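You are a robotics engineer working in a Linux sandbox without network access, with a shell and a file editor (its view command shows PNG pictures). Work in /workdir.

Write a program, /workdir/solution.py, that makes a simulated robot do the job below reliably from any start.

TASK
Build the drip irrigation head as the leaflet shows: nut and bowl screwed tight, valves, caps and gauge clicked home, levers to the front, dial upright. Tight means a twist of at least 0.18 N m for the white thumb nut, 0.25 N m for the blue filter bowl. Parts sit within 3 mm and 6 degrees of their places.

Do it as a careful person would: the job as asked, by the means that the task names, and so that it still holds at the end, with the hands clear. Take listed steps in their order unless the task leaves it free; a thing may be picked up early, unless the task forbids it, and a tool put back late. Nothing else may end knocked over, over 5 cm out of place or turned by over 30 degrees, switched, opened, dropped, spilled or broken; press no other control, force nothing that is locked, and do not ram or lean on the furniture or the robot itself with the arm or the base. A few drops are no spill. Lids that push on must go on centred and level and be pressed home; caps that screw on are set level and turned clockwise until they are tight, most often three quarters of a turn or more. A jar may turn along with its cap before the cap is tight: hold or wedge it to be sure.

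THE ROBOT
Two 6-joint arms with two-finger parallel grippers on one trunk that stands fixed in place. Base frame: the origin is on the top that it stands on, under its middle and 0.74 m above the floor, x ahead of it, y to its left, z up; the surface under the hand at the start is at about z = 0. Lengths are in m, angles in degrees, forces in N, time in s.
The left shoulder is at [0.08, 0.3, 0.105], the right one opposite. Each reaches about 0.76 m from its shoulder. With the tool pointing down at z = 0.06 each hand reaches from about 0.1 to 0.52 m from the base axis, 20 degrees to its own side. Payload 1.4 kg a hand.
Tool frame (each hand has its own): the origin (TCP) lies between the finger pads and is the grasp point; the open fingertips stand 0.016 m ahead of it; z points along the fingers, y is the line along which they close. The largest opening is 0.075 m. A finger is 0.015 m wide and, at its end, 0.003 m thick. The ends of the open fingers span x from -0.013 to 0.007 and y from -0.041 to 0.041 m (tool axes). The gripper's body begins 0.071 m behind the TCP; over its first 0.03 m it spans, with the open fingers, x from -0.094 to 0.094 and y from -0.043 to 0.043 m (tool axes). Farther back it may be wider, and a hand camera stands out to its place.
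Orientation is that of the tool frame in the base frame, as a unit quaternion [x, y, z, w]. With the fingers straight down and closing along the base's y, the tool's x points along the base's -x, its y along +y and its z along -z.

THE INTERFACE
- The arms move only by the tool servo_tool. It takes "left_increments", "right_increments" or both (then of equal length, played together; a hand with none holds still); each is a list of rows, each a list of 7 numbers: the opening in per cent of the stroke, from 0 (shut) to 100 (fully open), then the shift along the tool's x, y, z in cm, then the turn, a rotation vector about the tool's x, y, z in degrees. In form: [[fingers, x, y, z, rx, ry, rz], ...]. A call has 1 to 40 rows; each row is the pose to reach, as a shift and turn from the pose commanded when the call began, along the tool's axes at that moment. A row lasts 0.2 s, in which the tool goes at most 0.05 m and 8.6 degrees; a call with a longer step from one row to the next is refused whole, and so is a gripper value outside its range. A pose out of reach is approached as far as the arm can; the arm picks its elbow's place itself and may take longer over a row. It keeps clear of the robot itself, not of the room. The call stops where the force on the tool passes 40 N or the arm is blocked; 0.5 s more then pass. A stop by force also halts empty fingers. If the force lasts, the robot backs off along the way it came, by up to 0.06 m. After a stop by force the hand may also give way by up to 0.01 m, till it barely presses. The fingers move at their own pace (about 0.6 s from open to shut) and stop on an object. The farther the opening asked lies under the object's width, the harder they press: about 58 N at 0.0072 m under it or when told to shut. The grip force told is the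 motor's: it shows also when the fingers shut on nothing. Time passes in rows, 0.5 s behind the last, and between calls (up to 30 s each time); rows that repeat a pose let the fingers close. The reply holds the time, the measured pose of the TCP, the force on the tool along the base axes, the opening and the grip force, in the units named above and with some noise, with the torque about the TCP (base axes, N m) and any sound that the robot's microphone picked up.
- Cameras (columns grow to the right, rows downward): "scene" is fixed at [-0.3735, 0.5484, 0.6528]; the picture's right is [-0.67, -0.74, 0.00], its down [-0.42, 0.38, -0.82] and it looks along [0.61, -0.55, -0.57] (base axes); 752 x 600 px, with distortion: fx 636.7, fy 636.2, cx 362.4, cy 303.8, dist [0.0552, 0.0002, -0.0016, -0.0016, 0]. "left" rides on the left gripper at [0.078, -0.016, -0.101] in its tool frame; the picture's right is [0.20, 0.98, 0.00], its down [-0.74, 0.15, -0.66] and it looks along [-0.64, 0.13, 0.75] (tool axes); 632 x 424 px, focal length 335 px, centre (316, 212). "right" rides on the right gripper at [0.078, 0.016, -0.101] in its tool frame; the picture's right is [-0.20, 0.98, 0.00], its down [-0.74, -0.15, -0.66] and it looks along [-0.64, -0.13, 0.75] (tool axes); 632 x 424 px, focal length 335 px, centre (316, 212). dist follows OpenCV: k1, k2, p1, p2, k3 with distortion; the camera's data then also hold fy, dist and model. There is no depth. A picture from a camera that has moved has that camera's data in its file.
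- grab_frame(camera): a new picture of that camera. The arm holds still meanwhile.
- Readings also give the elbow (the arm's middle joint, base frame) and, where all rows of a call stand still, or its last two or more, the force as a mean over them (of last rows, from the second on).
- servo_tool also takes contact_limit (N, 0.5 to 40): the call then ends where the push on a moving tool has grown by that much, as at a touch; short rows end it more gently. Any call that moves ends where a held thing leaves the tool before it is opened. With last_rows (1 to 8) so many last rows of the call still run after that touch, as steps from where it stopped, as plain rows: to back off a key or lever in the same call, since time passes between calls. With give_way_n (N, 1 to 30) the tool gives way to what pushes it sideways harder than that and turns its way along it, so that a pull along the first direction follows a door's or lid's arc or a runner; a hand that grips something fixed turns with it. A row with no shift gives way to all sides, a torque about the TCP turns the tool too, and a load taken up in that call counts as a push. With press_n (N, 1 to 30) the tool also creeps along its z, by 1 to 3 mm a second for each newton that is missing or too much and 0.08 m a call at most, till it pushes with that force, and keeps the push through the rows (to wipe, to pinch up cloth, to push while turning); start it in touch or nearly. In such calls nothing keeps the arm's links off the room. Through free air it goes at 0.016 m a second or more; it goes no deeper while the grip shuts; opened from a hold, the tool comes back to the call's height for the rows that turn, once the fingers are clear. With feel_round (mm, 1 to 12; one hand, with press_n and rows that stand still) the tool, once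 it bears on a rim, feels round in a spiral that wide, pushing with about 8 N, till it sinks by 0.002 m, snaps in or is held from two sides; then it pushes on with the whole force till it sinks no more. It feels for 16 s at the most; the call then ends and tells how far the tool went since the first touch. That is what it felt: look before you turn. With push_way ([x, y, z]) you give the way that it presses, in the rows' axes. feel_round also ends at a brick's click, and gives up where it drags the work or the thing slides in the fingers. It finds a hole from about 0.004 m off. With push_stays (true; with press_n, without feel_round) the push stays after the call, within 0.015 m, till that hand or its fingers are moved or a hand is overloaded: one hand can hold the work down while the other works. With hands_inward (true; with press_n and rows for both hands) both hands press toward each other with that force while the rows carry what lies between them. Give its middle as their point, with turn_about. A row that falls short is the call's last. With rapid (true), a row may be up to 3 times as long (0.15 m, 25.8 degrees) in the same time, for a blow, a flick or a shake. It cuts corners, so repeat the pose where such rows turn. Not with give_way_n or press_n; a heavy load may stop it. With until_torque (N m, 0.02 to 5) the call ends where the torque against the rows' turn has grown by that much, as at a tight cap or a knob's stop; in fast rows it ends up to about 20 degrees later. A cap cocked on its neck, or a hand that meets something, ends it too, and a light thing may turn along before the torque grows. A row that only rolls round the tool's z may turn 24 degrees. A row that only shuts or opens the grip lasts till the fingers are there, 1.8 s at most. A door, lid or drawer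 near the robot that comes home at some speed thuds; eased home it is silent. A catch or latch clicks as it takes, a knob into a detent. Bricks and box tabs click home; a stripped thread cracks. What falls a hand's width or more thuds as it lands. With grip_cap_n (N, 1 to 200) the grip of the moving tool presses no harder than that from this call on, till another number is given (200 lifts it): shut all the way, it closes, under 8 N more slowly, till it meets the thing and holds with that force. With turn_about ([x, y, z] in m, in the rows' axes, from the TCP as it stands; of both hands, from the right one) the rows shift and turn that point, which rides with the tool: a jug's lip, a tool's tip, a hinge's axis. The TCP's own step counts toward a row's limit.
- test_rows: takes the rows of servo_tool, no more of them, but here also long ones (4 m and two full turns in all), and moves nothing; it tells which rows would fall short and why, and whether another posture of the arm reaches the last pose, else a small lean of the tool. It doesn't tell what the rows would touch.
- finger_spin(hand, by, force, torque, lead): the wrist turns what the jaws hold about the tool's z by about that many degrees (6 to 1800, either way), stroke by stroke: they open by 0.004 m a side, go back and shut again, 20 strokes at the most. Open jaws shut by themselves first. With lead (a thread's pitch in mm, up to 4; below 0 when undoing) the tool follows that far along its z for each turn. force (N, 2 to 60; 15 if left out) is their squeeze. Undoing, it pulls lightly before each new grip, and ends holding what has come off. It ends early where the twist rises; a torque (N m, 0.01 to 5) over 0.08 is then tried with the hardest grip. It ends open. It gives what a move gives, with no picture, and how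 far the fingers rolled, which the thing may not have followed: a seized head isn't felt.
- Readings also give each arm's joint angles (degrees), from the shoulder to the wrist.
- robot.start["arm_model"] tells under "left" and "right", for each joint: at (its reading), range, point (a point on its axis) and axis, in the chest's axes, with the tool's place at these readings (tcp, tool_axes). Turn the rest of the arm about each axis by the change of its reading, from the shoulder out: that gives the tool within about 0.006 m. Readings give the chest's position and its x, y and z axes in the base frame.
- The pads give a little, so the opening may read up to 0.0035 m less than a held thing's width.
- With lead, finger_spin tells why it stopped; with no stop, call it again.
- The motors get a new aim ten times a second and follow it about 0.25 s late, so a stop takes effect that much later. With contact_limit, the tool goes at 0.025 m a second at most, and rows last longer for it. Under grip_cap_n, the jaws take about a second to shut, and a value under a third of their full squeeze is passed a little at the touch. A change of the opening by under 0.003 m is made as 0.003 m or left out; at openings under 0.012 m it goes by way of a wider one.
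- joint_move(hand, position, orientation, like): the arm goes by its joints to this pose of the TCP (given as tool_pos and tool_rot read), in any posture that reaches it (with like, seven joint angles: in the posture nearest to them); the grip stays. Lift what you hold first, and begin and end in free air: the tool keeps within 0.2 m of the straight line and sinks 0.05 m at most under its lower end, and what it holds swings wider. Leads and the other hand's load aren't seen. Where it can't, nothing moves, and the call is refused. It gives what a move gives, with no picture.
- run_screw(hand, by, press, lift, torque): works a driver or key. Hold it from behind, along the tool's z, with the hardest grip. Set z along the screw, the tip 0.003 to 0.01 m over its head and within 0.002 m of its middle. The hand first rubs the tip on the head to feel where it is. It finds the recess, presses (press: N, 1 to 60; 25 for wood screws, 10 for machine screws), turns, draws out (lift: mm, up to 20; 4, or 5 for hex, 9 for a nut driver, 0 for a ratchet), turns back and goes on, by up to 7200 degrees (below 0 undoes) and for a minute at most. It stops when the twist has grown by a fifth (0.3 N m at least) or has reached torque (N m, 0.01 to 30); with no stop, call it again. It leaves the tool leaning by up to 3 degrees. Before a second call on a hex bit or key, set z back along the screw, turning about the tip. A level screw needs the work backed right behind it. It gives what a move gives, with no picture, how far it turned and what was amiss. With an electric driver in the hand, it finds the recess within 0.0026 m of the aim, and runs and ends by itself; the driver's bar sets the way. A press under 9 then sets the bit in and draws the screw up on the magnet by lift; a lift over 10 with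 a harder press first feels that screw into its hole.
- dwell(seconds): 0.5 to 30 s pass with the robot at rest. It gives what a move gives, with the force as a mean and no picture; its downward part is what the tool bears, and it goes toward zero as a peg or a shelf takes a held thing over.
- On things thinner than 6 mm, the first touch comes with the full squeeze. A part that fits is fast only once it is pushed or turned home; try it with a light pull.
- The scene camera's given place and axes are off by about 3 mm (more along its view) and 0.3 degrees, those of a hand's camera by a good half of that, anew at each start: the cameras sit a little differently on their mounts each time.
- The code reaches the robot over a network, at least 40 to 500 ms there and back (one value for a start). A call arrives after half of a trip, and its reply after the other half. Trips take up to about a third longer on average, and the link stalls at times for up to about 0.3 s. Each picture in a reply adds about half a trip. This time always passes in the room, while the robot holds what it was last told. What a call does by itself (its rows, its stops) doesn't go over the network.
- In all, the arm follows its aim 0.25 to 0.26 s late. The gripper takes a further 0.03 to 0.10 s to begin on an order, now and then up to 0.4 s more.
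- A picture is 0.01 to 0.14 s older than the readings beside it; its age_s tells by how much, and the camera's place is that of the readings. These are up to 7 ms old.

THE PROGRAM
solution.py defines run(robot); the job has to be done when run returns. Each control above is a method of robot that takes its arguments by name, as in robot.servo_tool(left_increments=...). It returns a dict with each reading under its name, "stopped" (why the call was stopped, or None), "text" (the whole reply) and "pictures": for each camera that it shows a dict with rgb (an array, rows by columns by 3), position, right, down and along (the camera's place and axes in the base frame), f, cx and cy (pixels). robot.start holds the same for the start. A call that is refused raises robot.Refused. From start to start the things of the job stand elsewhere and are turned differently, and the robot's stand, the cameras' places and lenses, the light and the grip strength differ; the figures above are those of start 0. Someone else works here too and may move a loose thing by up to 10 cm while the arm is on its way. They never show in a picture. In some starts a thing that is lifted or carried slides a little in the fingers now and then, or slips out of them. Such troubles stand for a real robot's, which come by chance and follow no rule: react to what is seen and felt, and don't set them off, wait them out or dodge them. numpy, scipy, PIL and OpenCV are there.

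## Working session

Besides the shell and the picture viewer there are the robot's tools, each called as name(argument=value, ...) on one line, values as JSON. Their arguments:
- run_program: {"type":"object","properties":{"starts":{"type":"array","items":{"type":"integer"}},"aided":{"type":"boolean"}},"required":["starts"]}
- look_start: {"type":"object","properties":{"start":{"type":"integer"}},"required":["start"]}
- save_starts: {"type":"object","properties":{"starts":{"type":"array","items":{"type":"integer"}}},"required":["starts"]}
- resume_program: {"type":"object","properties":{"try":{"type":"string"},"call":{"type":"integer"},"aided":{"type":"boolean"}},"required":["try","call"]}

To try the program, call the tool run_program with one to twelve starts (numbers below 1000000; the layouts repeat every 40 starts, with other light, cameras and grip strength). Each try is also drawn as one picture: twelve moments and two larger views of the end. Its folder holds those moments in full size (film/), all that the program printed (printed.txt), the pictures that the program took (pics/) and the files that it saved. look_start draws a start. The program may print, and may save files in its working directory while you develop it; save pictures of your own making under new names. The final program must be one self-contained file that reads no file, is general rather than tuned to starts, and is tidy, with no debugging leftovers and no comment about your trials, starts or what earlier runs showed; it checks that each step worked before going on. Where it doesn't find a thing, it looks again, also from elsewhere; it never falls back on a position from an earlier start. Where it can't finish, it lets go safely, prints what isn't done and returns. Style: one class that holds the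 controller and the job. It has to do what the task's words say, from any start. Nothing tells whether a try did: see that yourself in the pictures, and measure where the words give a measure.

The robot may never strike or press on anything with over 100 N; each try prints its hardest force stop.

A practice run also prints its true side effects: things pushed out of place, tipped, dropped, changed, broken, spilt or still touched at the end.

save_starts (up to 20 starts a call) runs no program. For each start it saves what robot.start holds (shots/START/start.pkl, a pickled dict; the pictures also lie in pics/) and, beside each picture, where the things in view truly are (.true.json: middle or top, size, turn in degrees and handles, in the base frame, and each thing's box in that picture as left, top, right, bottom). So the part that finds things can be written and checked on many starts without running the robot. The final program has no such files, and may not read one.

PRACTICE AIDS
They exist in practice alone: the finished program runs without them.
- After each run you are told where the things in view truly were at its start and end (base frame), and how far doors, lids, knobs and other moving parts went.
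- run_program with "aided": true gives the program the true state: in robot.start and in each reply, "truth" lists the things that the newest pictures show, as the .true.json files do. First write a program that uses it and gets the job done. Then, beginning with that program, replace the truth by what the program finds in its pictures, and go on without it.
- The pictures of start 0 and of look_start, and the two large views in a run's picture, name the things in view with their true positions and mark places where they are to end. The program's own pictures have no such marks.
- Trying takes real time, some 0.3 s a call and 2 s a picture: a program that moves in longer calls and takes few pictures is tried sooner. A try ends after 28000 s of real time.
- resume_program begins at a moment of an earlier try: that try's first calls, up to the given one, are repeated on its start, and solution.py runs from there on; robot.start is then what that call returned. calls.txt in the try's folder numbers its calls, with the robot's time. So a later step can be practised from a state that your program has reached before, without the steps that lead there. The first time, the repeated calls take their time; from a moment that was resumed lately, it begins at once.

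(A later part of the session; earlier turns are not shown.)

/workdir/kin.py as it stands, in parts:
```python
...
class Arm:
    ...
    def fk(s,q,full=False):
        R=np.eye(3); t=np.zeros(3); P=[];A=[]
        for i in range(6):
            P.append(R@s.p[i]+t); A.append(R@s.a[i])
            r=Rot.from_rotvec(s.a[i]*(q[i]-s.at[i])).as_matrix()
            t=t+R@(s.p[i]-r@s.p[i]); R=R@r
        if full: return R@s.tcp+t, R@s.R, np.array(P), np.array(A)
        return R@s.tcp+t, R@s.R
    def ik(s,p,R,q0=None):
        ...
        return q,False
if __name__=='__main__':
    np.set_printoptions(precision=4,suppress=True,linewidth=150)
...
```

```bash
cd /workdir; ls runs/003_start0 runs/003_start0/pics; head -42 runs/003_start0/printed.txt | cut -c1-900; head -8 runs/003_start0/calls.txt | cut -c1-300; grep refused runs/003_start0/printed.txt
```

```text
runs/003_start0:
calls.txt
film
film.png
pics
printed.txt
solution.py

runs/003_start0/pics:
000_left.json
000_left.png
000_right.json
000_right.png
000_scene.json
000_scene.png
004_right.json
004_right.png
006_right.json
006_right.png
008_right.json
008_right.png
012_left.json
012_left.png
014_left.json
014_left.png
016_left.json
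016_left.png
018_left.json
018_left.png
021_left.json
021_left.png
023_left.json
023_left.png
025_left.json
025_left.png
027_scene.json
027_scene.png
029_right.json
029_right.png
031_right.json
031_right.png
033_right.json
033_right.png
dict_keys(['stopped', 'text', 't', 'left_tool_pos', 'left_tool_rot', 'left_ft_force', 'left_wrist_torque', 'left_finger_gap', 'left_grip_force', 'left_joint angles', 'left_elbow', 'right_tool_pos', 'right_tool_rot', 'right_ft_force', 'right_wrist_torque', 'right_finger_gap', 'right_grip_force', 'right_joint angles', 'right_elbow', 'chest position', 'chest axes', 'truth', 'pictures', 'arm_model'])
t: 1.0
left_tool_pos: [0.3988, 0.2943, 0.1522]
left_tool_rot: [-0.002, 1.0, -0.006, 0.007]
left_ft_force: [-4.7, -0.5, -3.1]
left_wrist_torque: [0.0, -0.04, -0.01]
left_finger_gap: 0.075
left_grip_force: 0.0
left_joint angles: [0.5, 25.1, 0.0, 67.5, 86.6, 89.3, 0.7]
left_elbow: [0.1919, 0.2991, 0.344]
right_tool_pos: [0.3984, -0.2949, 0.122]
right_tool_rot: [0.002, 1.0, 0.005, -0.01]
right_ft_force: [0.0, 0.2, 0.0]
right_wrist_torque: [-0.01, 0.02, -0.03]
right_finger_gap: 0.075
right_grip_force: 0.0
right_joint angles: [0.5, 26.0, 0.0, 73.5, 81.6, 89.3, 0.7]
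right_elbow: [0.1959, -0.2991, 0.3422]
left joints allow a turn about the tool's z of: [120.0, -120.0]
chest position: [0.0001, -0.0, 0.1049]
chest axes: [[1.0, 0.0, 0.0], [0.0, 1.0, 0.0], [0.0, 0.0, 1.0]] dict_keys(['stopped', 'text', 't', 'left_tool_pos', 'left_tool_rot', 'left_ft_force', 'left_wrist_torque', 'left_finger_gap', 'left_grip_force', 'left_joint angles', 'left_elbow', 'right_tool_pos', 'right_tool_rot', 'right_ft_force', 'right_wrist_torque', 'right_finger_gap', 'right_grip_force', 'right_joint angles', 'right_elbow', "left joints allow a turn about the tool's z of", 'chest position', 'chest axes', 'truth', 'pictures']) dict_keys([])
{'stopped': None, 'text': 'left hand would fall short: row 1, 2 (row 1: joint 4 at its end (1 is at the shoulder); short by 0.022 m and 0.0 degrees; no clear posture reaches the last pose from here; it does with the tool turned by [0.0, -30.0, 0.0] degrees about the base axes)', 'left hand would fall short': 'row 1, 2 (row 1: joint 4 at its end (1 is at the shoulder); short by 0.022 m and 0.0 degrees; no clear posture reaches the last pose from here; it does with the tool turned by [0.0, -30.0, 0.0] degrees about the base axes)', 'truth': [{'name': 'red sealing ring', 'centre': [0.25, 0.32, 0.015], 'size': [0.059, 0.059, 0.006], 'yaw': -90.0, 'tilt': 0, 'foot_top_z': [0.012, 0.018]}, {'name': 'orange filter pack', 'centre': [0.14, 0.098, 0.007], 'size': [0.042, 0.042, 0.014], 'yaw': -112.0, 'tilt': 0, 'foot_top_z': [0.0, 0.014]}, {'name': 'orange filter pack', 'centre': [0.636, 0.175, 0.
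JM right [0.45, -0.17, 0.25] [0.    0.954 0.    0.301] t: 2.4
left_tool_pos: [0.395, 0.2947, 0.1531]
left_tool_rot: [-0.002, 1.0, -0.006, -0.001]
left_ft_force: [-6.5, -0.3, -3.6]
left_wrist_torque: [0.03, -0.06, 0.01]
left_finger_gap: 0.075
left_grip_force: 0.1
left_joint angles: [0.5, 25.1, 0.0, 67.5, 87.5, 89.3, 0.7]
left_elbow: [0.1919, 0.2991, 0.344]
right_tool_pos: [0.4427, -0.1629, 0.2526]
right_tool_rot: [-0.026, 0.955, 0.013, 0.295]
right_ft_force: [-1.5, -0.4, 0.9]
right_wrist_torque: [0.05, 0.0, 0.05]
right_finger_gap: 0.075
right_grip_force: 0.1
right_joint angles: [22.1, 14.8, 0.0, 61.4, 70.8, 100.0, 16.0]
right_elbow: [0.1411, -0.2671, 0.3599]
chest position: [0.0001, -0.0, 0.1049]
chest axes: [[1.0, 0.0, 0.0001], [0.0, 1.0, 0.0], [-0.0001, 0.0, 1.0]]
pic right dict_keys(['stopped', 'text', 'taken', 'truth', 'pictures']) dict_keys(['right']) taken
1 1.0 s servo_tool
2 1.2 s test_rows
3 2.4 s joint_move
4 2.5 s grab_frame
5 3.6 s joint_move
6 3.8 s grab_frame
7 4.2 s grab_frame
8 5.5 s joint_move
refused it found no way there; nothing moved
refused it found no way there; nothing moved
refused it found no way there; nothing moved
```

```bash
cd /workdir; cat > mont.py <<'E'
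import sys,cv2,numpy as np
def mont(files,out,cols=2,scale=1.0,labels=True):
    ims=[]
    for f in files:
        im=cv2.imread(f) if isinstance(f,str) else f
        if scale!=1: im=cv2.resize(im,None,fx=scale,fy=scale,interpolation=cv2.INTER_CUBIC if scale>1 else cv2.INTER_AREA)
        if labels and isinstance(f,str): cv2.putText(im,f.split('/')[-1][:-4],(4,14),0,0.5,(0,255,255),1)
        ims.append(im)
    h=max(i.shape[0] for i in ims); w=max(i.shape[1] for i in ims)
    rows=(len(ims)+cols-1)//cols
    M=np.zeros((rows*h,cols*w,3),np.uint8)
    for k,i in enumerate(ims): M[k//cols*h:k//cols*h+i.shape[0],k%cols*w:k%cols*w+i.shape[1]]=i
    cv2.imwrite(out,M)
if __name__=='__main__':
    mont(sys.argv[4:],sys.argv[1],int(sys.argv[2]),float(sys.argv[3]))
E
cd runs/003_start0/pics; python3 /workdir/mont.py /workdir/v/a.png 2 1.3 004_right.png 006_right.png 008_right.png 012_left.png 014_left.png 016_left.png;  python3 /workdir/mont.py /workdir/v/b.png 2 1.2 018_left.png 021_left.png 023_left.png 029_right.png 031_right.png 033_right.png
```

```text
(no output)
```

View /workdir/v/a.png

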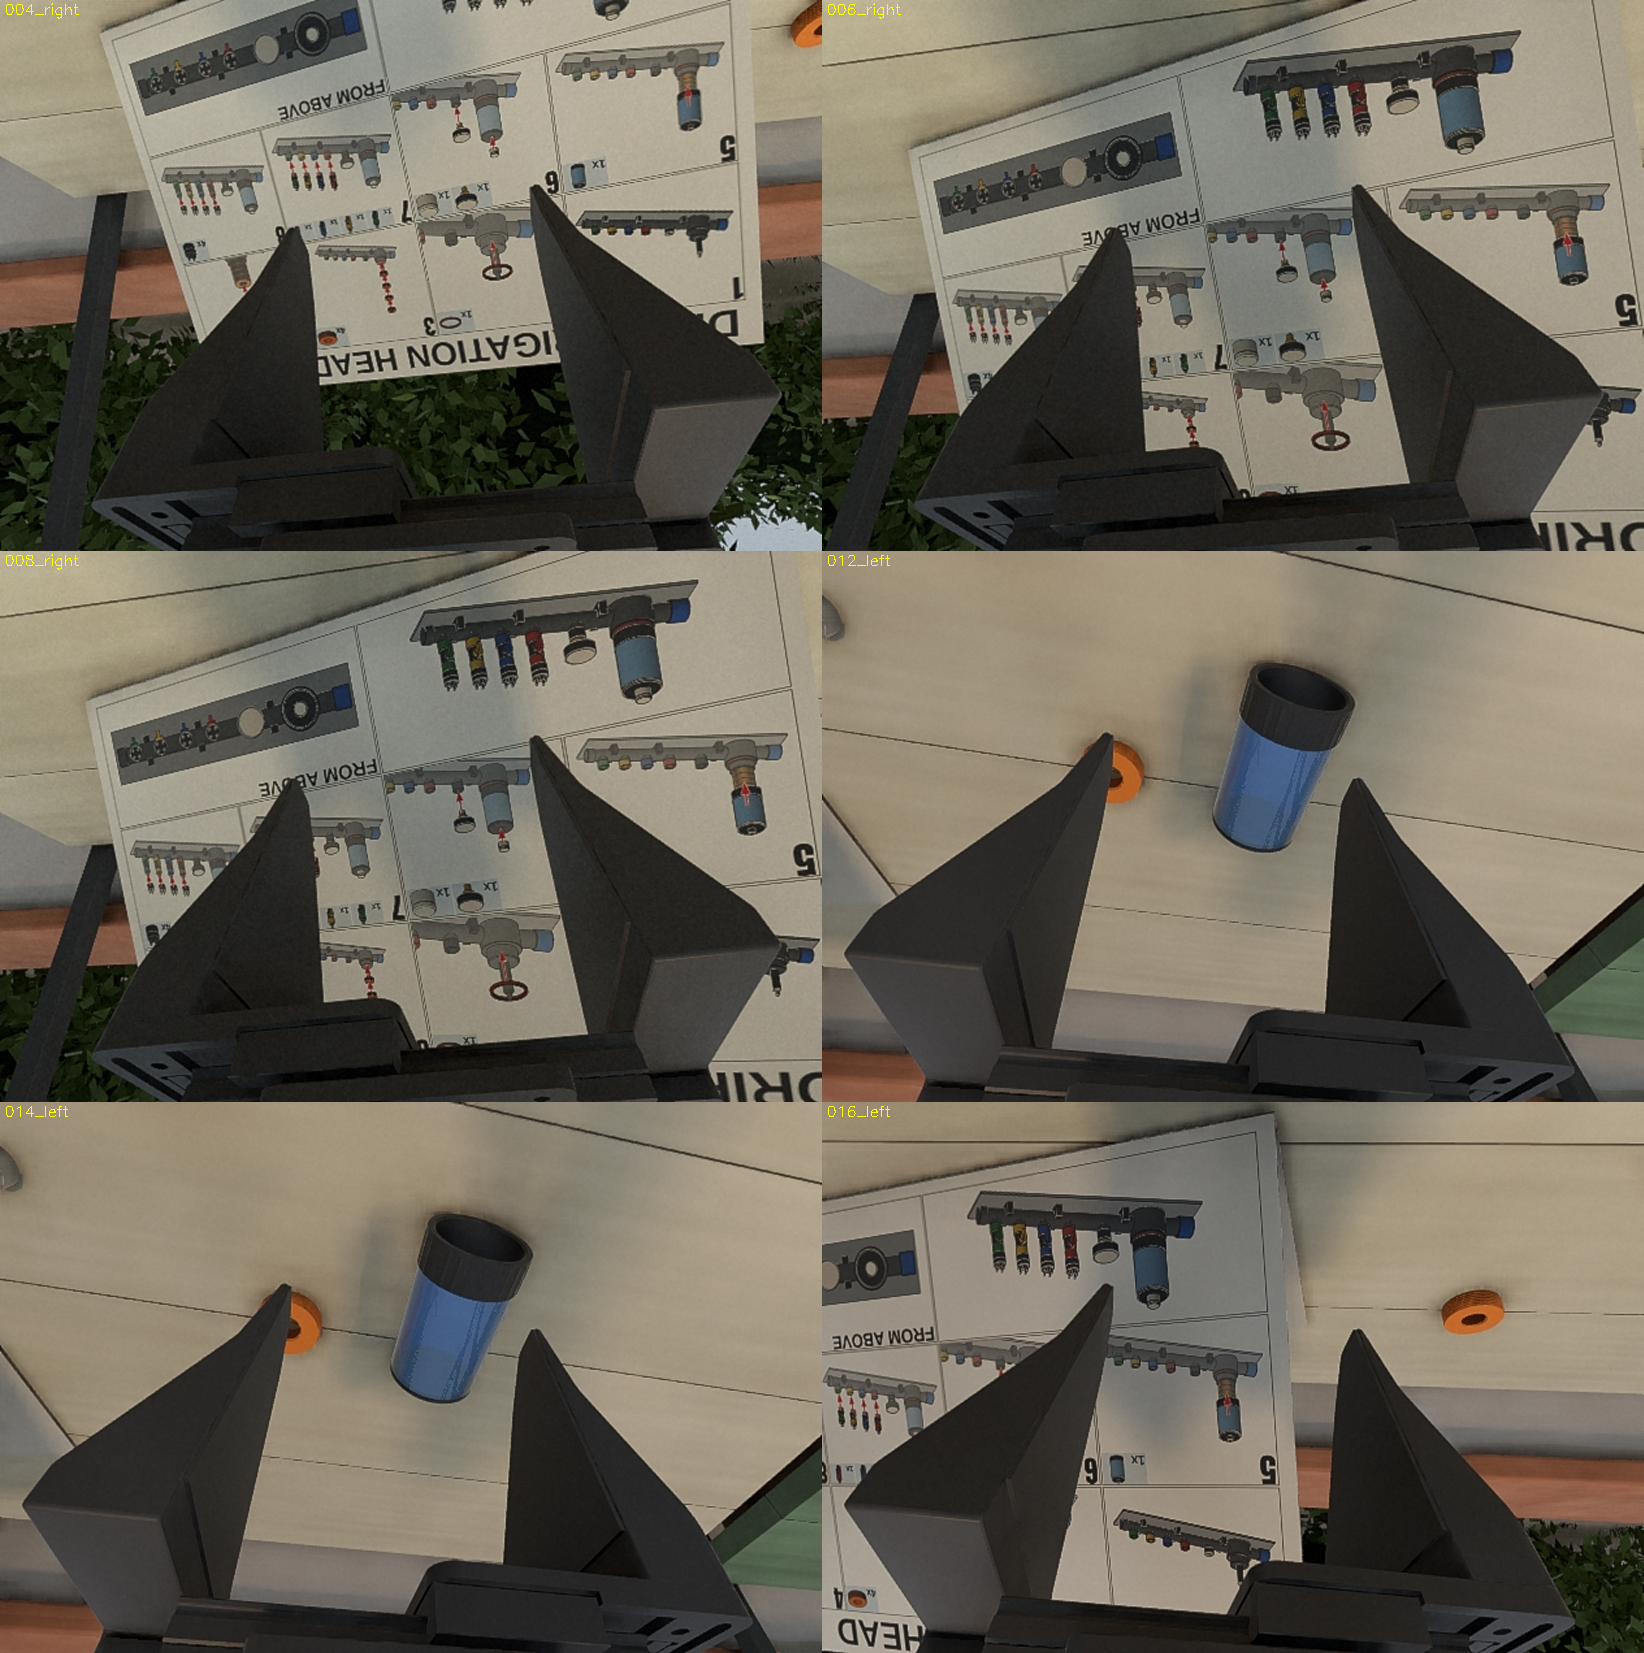

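View /workdir/v/b.png

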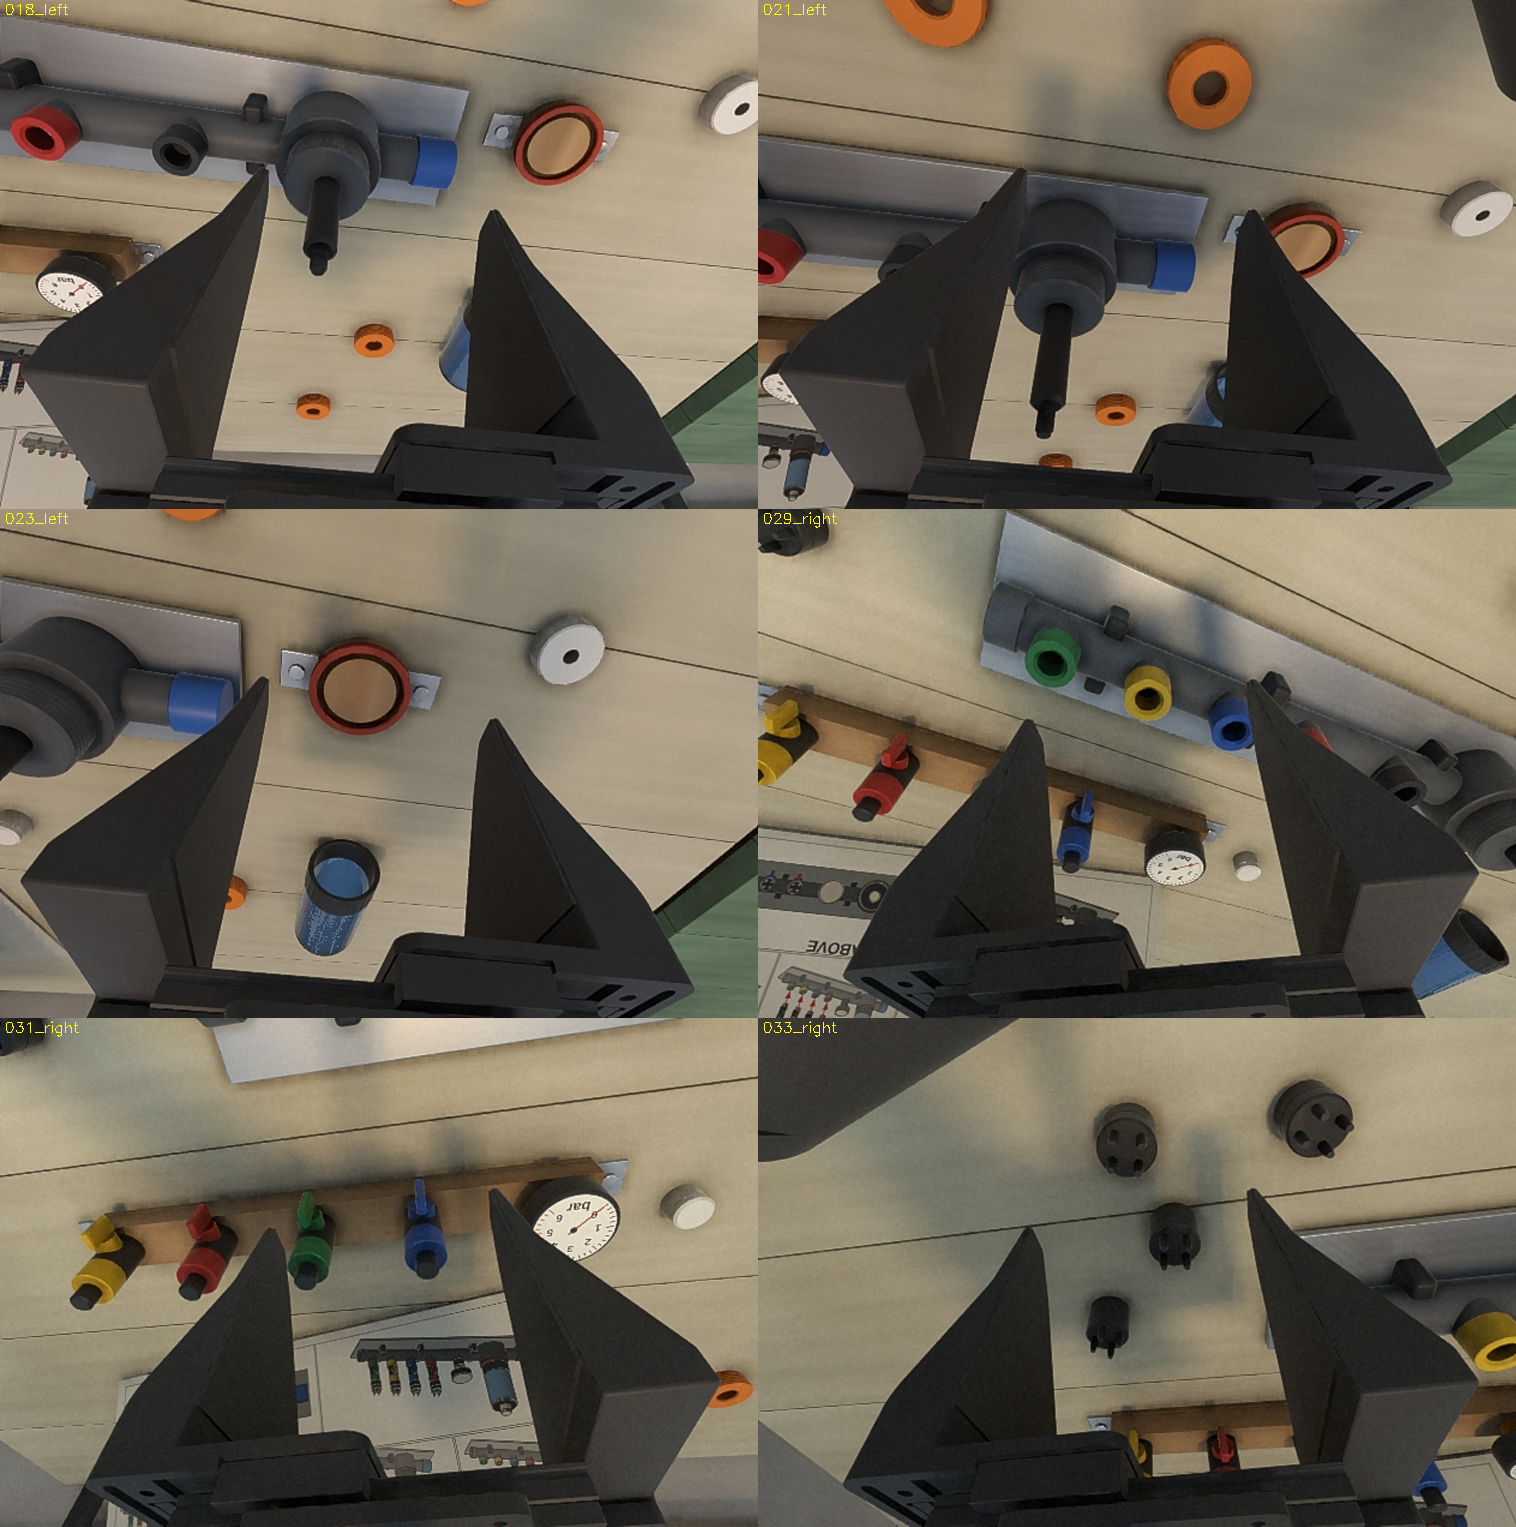

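```bash
cd /workdir; python3 -c "
import cv2,numpy as np
a=cv2.imread('runs/003_start0/pics/008_right.png')[::-1,::-1][50:424,0:600]
cv2.imwrite('v/a.png',cv2.resize(a,None,fx=2.6,fy=2.6,interpolation=cv2.INTER_LANCZOS4))
"; cat > solution.py <<'E'
import numpy as np, pickle
from scipy.spatial.transform import Rotation as Rot
D=np.diag([-1,1,-1.])
def tool(yaw,pitch,roll=0):
    return Rot.from_euler('z',yaw,degrees=True).as_matrix()@Rot.from_euler('y',-pitch,degrees=True).as_matrix()@D@Rot.from_euler('z',roll,degrees=True).as_matrix()
def run(robot):
    def jm(h,p,R):
        try:
            r=robot.joint_move(hand=h,position=list(map(float,p)),orientation=Rot.from_matrix(R).as_quat().tolist())
        except robot.Refused as e:
            print('refused',p,e)
    def pic(c):
        r=robot.grab_frame(camera=c)
        for t in r['truth']:
            if 'leaf' in t['name']: print(t)
    jm('right',[0.45,-0.2,0.28],tool(10,45))
    jm('right',[0.58,-0.2,0.30],tool(10,45)); pic('right')
    jm('right',[0.59,-0.12,0.29],tool(10,45)); pic('right')
    jm('right',[0.59,-0.02,0.29],tool(10,45)); pic('right')
    jm('right',[0.56,-0.02,0.21],tool(10,45)); pic('right')
    jm('right',[0.56,-0.18,0.21],tool(10,45)); pic('right')
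    jm('right',[0.52,-0.16,0.13],tool(10,45)); pic('right')
    jm('right',[0.52,-0.02,0.13],tool(10,45)); pic('right')
E
```

```text
(no output)
```

run_program(starts=[0], aided=true)

```text
start 0: the program ran to its end; ended at 7 s after 15 calls; force stops 0; side effects: none; picture: runs/004_start0/film.png
truly, at the start (base frame, m): red sealing ring middle [0.25, 0.32, 0.015], turned -90.0 degrees; orange filter pack middle [0.14, 0.098, 0.007], turned -112.0 degrees; orange filter pack middle [0.636, 0.175, 0.007], turned -106.0 degrees; orange filter pack middle [0.492, 0.23, 0.007], turned -60.0 degrees; white thumb nut middle [0.207, 0.432, 0.008], turned -69.0 degrees; blue filter bowl middle [0.459, 0.331, 0.029], turned -3.0 degrees; small white cap middle [0.422, 0.072, 0.009], turned 136.0 degrees; pressure gauge middle [0.4, -0.015, 0.03], turned -90.0 degrees; red valve middle [0.392, -0.225, 0.042], turned -90.0 degrees; black outlet head middle [0.16, -0.259, 0.016], turned -105.0 degrees; blue valve middle [0.392, -0.095, 0.042], turned -90.0 degrees; black outlet head middle [0.162, -0.18, 0.016], turned -120.0 degrees; yellow valve middle [0.392, -0.29, 0.042], turned -90.0 degrees; black outlet head middle [0.212, -0.243, 0.016], turned -97.0 degrees; green valve middle [0.392, -0.16, 0.042], turned -90.0 degrees; black outlet head middle [0.272, -0.29, 0.016], turned -127.0 degrees
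truly, at the end (base frame, m): red sealing ring middle [0.25, 0.32, 0.015], turned -90.0 degrees; orange filter pack middle [0.14, 0.098, 0.007], turned -112.0 degrees; orange filter pack middle [0.636, 0.175, 0.007], turned -106.0 degrees; orange filter pack middle [0.492, 0.23, 0.007], turned -60.0 degrees; white thumb nut middle [0.207, 0.432, 0.008], turned -69.0 degrees; blue filter bowl middle [0.459, 0.331, 0.029], turned -3.0 degrees; small white cap middle [0.422, 0.072, 0.009], turned 136.0 degrees; pressure gauge middle [0.4, -0.015, 0.03], turned -90.0 degrees; red valve middle [0.392, -0.225, 0.042], turned -90.0 degrees; black outlet head middle [0.16, -0.259, 0.016], turned -105.0 degrees; blue valve middle [0.392, -0.095, 0.042], turned -90.0 degrees; black outlet head middle [0.162, -0.18, 0.016], turned -120.0 degrees; yellow valve middle [0.392, -0.29, 0.042], turned -90.0 degrees; black outlet head middle [0.212, -0.243, 0.016], turned -97.0 degrees; green valve middle [0.392, -0.16, 0.042], turned -90.0 degrees; black outlet head middle [0.272, -0.29, 0.016], turned -127.0 degrees
refused [0.58, -0.2, 0.3] it found no way there; nothing moved
refused [0.59, -0.12, 0.29] it found no way there; nothing moved
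refused [0.59, -0.02, 0.29] it found no way there; nothing moved
refused [0.56, -0.02, 0.21] it found no way there; nothing moved
```

View /workdir/v/a.png

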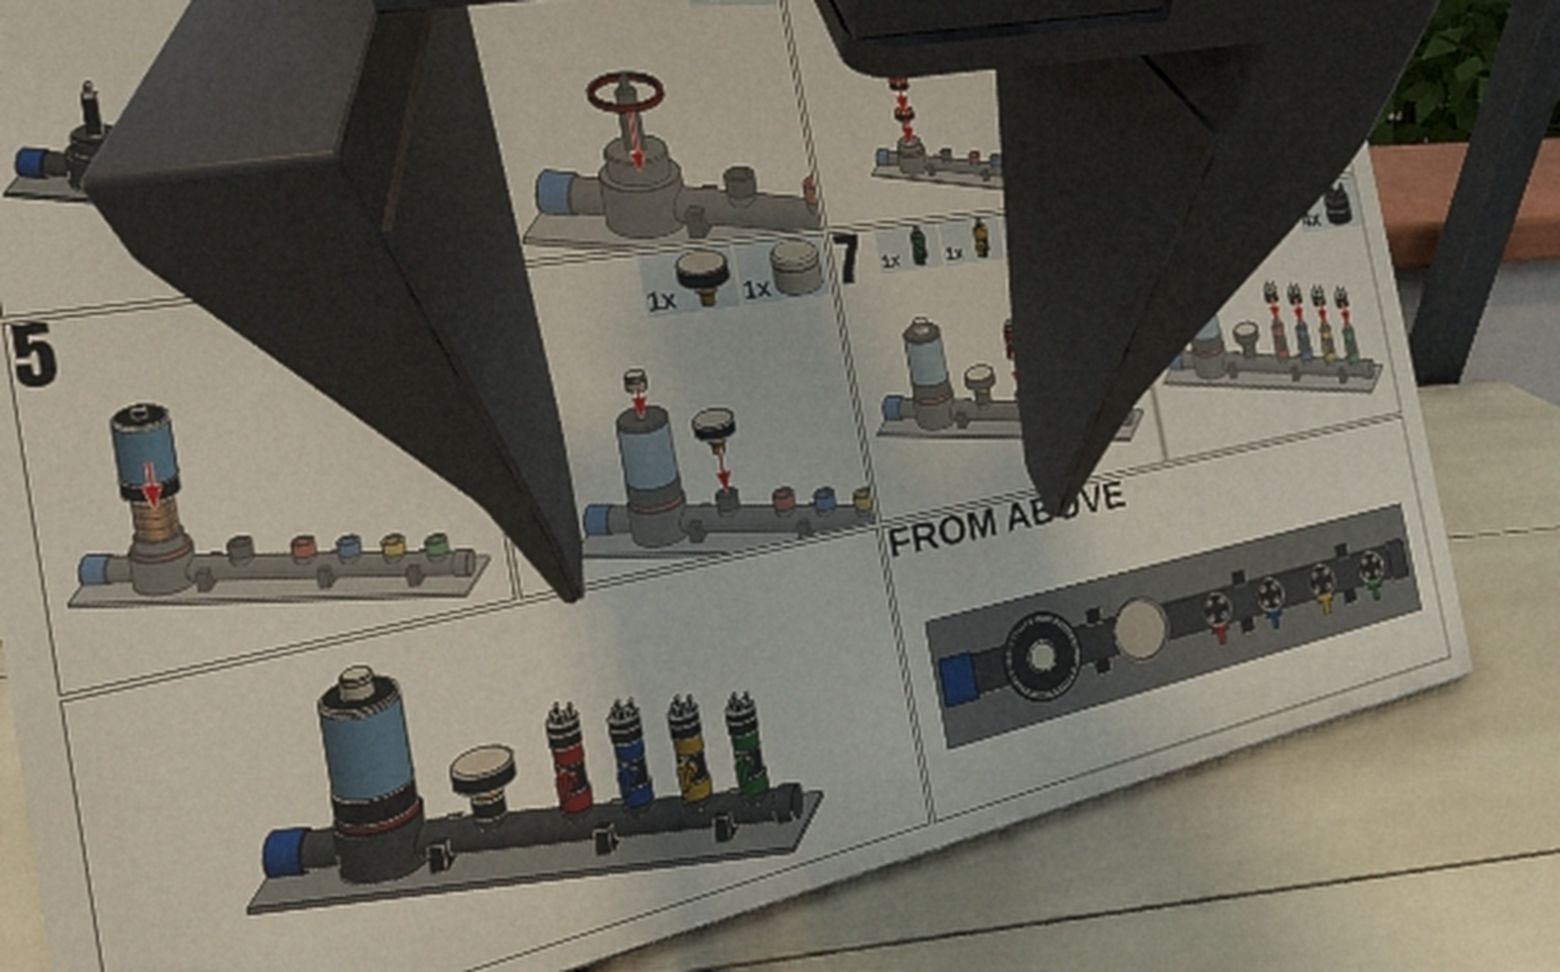

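```bash
cd /workdir; ls runs/004_start0/pics/*.png; python3 -c "
import cv2,glob,mont
f=sorted(glob.glob('runs/004_start0/pics/*right.png'))
ims=[cv2.imread(x)[::-1,::-1].copy() for x in [f[1],f[5],f[6],f[7]]]
mont.mont(ims,'v/b.png',2,1.4)
"
```

```text
runs/004_start0/pics/000_left.png
runs/004_start0/pics/000_right.png
runs/004_start0/pics/000_scene.png
runs/004_start0/pics/003_right.png
runs/004_start0/pics/005_right.png
runs/004_start0/pics/007_right.png
runs/004_start0/pics/009_right.png
runs/004_start0/pics/011_right.png
runs/004_start0/pics/014_right.png
runs/004_start0/pics/016_right.png
```

View /workdir/v/b.png

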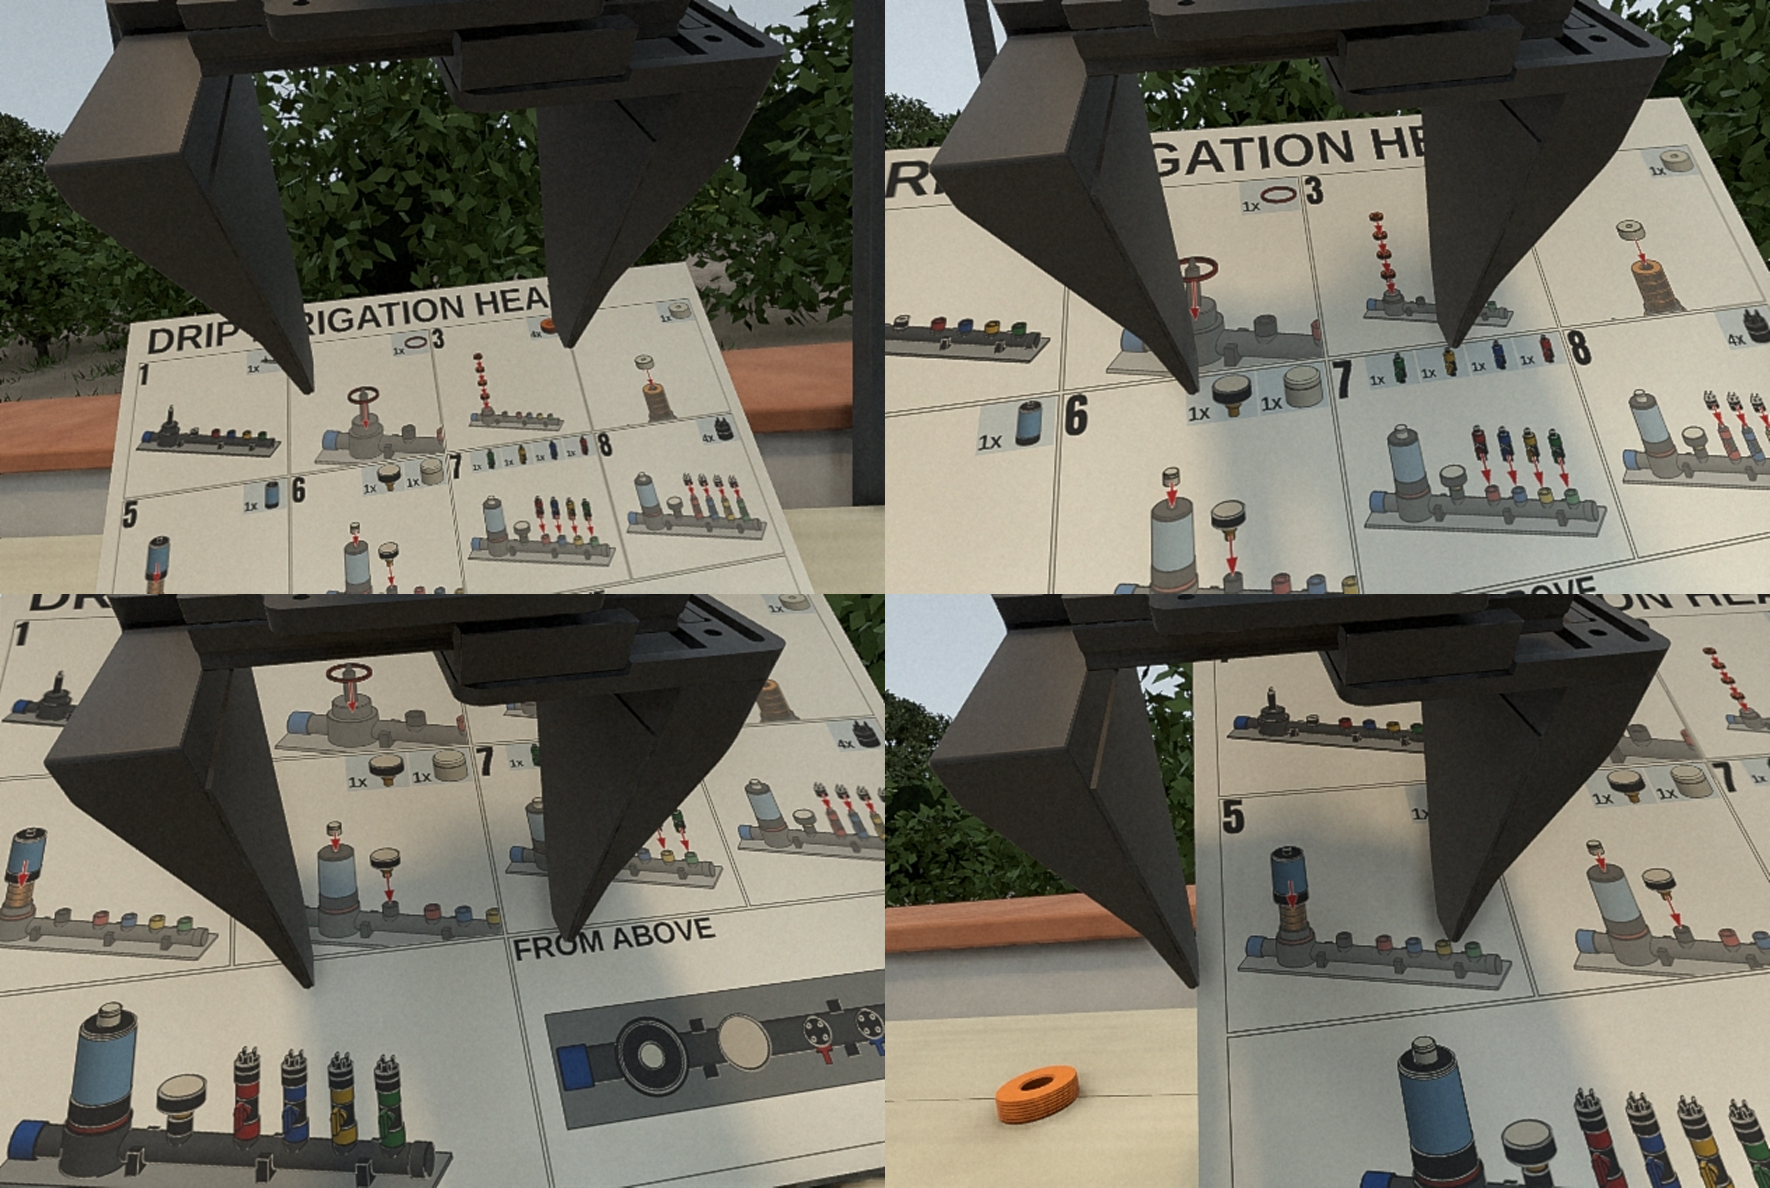

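```bash
cd /workdir; mkdir -p dev; cat > dev/logger.py <<'E'
class Logged:
    """dev only: records every call and reply"""
    def __init__(self, robot):
        self._r = robot; self.Refused = robot.Refused; self.start = robot.start
        self.log = [('start', {}, self._strip(robot.start))]
    def _strip(self, r):
        d = {k: v for k, v in r.items() if k != 'pictures'}
        d['pictures'] = {c: {k: v for k, v in p.items() if k != 'rgb'} for c, p in r.get('pictures', {}).items()}
        return d
    def __getattr__(self, name):
        f = getattr(self._r, name)
        def call(**kw):
            try:
                r = f(**kw)
            except self.Refused as e:
                self.log.append((name, kw, {'refused': str(e)})); raise
            self.log.append((name, kw, self._strip(r)))
            return r
        return call
    def note(self, what, **kw):
        self.log.append(('note:' + what, kw, {}))
    def save(self):
        import pickle
        pickle.dump(self.log, open('log.pkl', 'wb'))
E
cat dev/logger.py kin.py | sed '/^if __name__/,$d' > solution.py; cat >> solution.py <<'E'
D=np.diag([-1,1,-1.])
def tool(yaw,pitch,roll=0):
    return Rot.from_euler('z',yaw,degrees=True).as_matrix()@Rot.from_euler('y',-pitch,degrees=True).as_matrix()@D@Rot.from_euler('z',roll,degrees=True).as_matrix()
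def run(robot):
    import time,os
    print(os.getcwd(), os.cpu_count())
    robot=Logged(robot)
    try: go(robot)
    finally: robot.save()
def go(robot):
    rng=np.random.default_rng(0)
    for h,p in (('left',[0.27,0.2,0.17]),('right',[0.27,-0.15,0.13])):
        A=Arm(robot.start['arm_model'][h],np.array(robot.start['chest position']))
        R=tool(0,10); p=np.array(p)
        robot.joint_move(hand=h,position=list(map(float,p)),orientation=Rot.from_matrix(R).as_quat().tolist())
        q0,_=A.ik(p,R); cur=[p,R]
        robot.note('cmd',h=h,q=q0)
        robot.dwell(seconds=1)
        robot.note('cmd',h=h,q=q0)
        def to(q,n=1):
            p,R=A.fk(q)
            d=cur[1].T@(p-cur[0])*100; w=np.degrees(Rot.from_matrix(cur[1].T@R).as_rotvec())
            rows=[[100]+list(map(float,np.r_[d,w]*(k+1)/n)) for k in range(n)]
            robot.servo_tool(**{h+'_increments':rows}); cur[:]=p,R
            robot.note('cmd',h=h,q=q)
        for a in [0.3,0.6,0.9,1.2,1.5,2,2.5,3,3,3,2.5,2,1.5,1,0.5,0,-0.5,-1,-1.5,-2,-2.5,-3,-3,0,0,0]:
            to(q0+np.radians(a)*np.array([1,-0.5,-1,-1,1,1]),2 if a==0 else 1)
        for k in range(15):
            to(q0+np.radians(rng.uniform(-1,1,6))*np.array([3,2,2,3,3,6])+np.radians([0,-2,-2,0,0,0]),3)
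        robot.dwell(seconds=3); robot.note('cmd',h=h,q=q0)
        robot.joint_move(hand=h,position=[0.35,0.3 if h=='left' else -0.3,0.17],orientation=Rot.from_matrix(R).as_quat().tolist())
E
```

```text
(no output)
```

run_program(starts=[0,1])

```text
start 0: the program ran to its end; ended at 102 s after 90 calls; force stops 0; side effects: none; picture: runs/005_start0/film.png
truly, at the start (base frame, m): red sealing ring middle [0.25, 0.32, 0.015], turned -90.0 degrees; orange filter pack middle [0.14, 0.098, 0.007], turned -112.0 degrees; orange filter pack middle [0.636, 0.175, 0.007], turned -106.0 degrees; orange filter pack middle [0.492, 0.23, 0.007], turned -60.0 degrees; white thumb nut middle [0.207, 0.432, 0.008], turned -69.0 degrees; blue filter bowl middle [0.459, 0.331, 0.029], turned -3.0 degrees; small white cap middle [0.422, 0.072, 0.009], turned 136.0 degrees; pressure gauge middle [0.4, -0.015, 0.03], turned -90.0 degrees; red valve middle [0.392, -0.225, 0.042], turned -90.0 degrees; black outlet head middle [0.16, -0.259, 0.016], turned -105.0 degrees; blue valve middle [0.392, -0.095, 0.042], turned -90.0 degrees; black outlet head middle [0.162, -0.18, 0.016], turned -120.0 degrees; yellow valve middle [0.392, -0.29, 0.042], turned -90.0 degrees; black outlet head middle [0.212, -0.243, 0.016], turned -97.0 degrees; green valve middle [0.392, -0.16, 0.042], turned -90.0 degrees; black outlet head middle [0.272, -0.29, 0.016], turned -127.0 degrees
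truly, at the end (base frame, m): red sealing ring middle [0.25, 0.32, 0.015], turned -90.0 degrees; orange filter pack middle [0.14, 0.098, 0.007], turned -112.0 degrees; orange filter pack middle [0.636, 0.175, 0.007], turned -106.0 degrees; orange filter pack middle [0.492, 0.23, 0.007], turned -60.0 degrees; white thumb nut middle [0.207, 0.432, 0.008], turned -69.0 degrees; blue filter bowl middle [0.459, 0.331, 0.029], turned -3.0 degrees; small white cap middle [0.422, 0.072, 0.009], turned 136.0 degrees; pressure gauge middle [0.4, -0.015, 0.03], turned -90.0 degrees; red valve middle [0.392, -0.225, 0.042], turned -90.0 degrees; black outlet head middle [0.16, -0.259, 0.016], turned -105.0 degrees; blue valve middle [0.392, -0.095, 0.042], turned -90.0 degrees; black outlet head middle [0.162, -0.18, 0.016], turned -120.0 degrees; yellow valve middle [0.392, -0.29, 0.042], turned -90.0 degrees; black outlet head middle [0.212, -0.243, 0.016], turned -97.0 degrees; green valve middle [0.392, -0.16, 0.042], turned -90.0 degrees; black outlet head middle [0.272, -0.29, 0.016], turned -127.0 degrees
/workdir/runs/005_start0 2

start 1: the program ran to its end; ended at 111 s after 90 calls; force stops 0; side effects: none; picture: runs/005_start1/film.png
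truly, at the start (base frame, m): red sealing ring middle [0.25, 0.32, 0.015], turned -90.0 degrees; orange filter pack middle [0.385, 0.188, 0.007], turned -25.0 degrees; orange filter pack middle [0.502, 0.094, 0.007], turned -14.0 degrees; orange filter pack middle [0.095, 0.136, 0.007], turned -50.0 degrees; orange filter pack middle [0.366, 0.356, 0.007], turned 76.0 degrees; white thumb nut middle [0.253, 0.481, 0.008], turned 150.0 degrees; blue filter bowl middle [0.489, 0.284, 0.029], turned 168.0 degrees; small white cap middle [0.345, 0.03, 0.009], turned -98.0 degrees; pressure gauge middle [0.4, -0.015, 0.03], turned -90.0 degrees; red valve middle [0.392, -0.225, 0.042], turned -90.0 degrees; black outlet head middle [0.192, -0.127, 0.016], turned -78.0 degrees; blue valve middle [0.392, -0.095, 0.042], turned -90.0 degrees; black outlet head middle [0.265, -0.359, 0.013], turned -90.0 degrees; yellow valve middle [0.392, -0.29, 0.042], turned -90.0 degrees; black outlet head middle [0.241, -0.245, 0.016], turned -96.0 degrees; green valve middle [0.392, -0.16, 0.042], turned -90.0 degrees
truly, at the end (base frame, m): red sealing ring middle [0.25, 0.32, 0.015], turned -90.0 degrees; orange filter pack middle [0.385, 0.188, 0.007], turned -25.0 degrees; orange filter pack middle [0.502, 0.094, 0.007], turned -14.0 degrees; orange filter pack middle [0.095, 0.136, 0.007], turned -50.0 degrees; orange filter pack middle [0.366, 0.356, 0.007], turned 76.0 degrees; white thumb nut middle [0.253, 0.481, 0.008], turned 150.0 degrees; blue filter bowl middle [0.489, 0.284, 0.029], turned 168.0 degrees; pressure gauge middle [0.4, -0.015, 0.03], turned -90.0 degrees; red valve middle [0.392, -0.225, 0.042], turned -90.0 degrees; black outlet head middle [0.192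, -0.127, 0.016], turned -78.0 degrees; blue valve middle [0.392, -0.095, 0.042], turned -90.0 degrees; black outlet head middle [0.265, -0.359, 0.013], turned -90.0 degrees; yellow valve middle [0.392, -0.29, 0.042], turned -90.0 degrees; black outlet head middle [0.241, -0.245, 0.016], turned -96.0 degrees; green valve middle [0.392, -0.16, 0.042], turned -90.0 degrees; black outlet head middle [0.192, -0.267, 0.013], turned -178.0 degrees
/workdir/runs/005_start1 2
```

```bash
cd /workdir; ls runs; ls runs/*start1
```

```text
003_start0
004_start0
005_start0
005_start1
calls.txt
film
film.png
log.pkl
pics
printed.txt
solution.py
```

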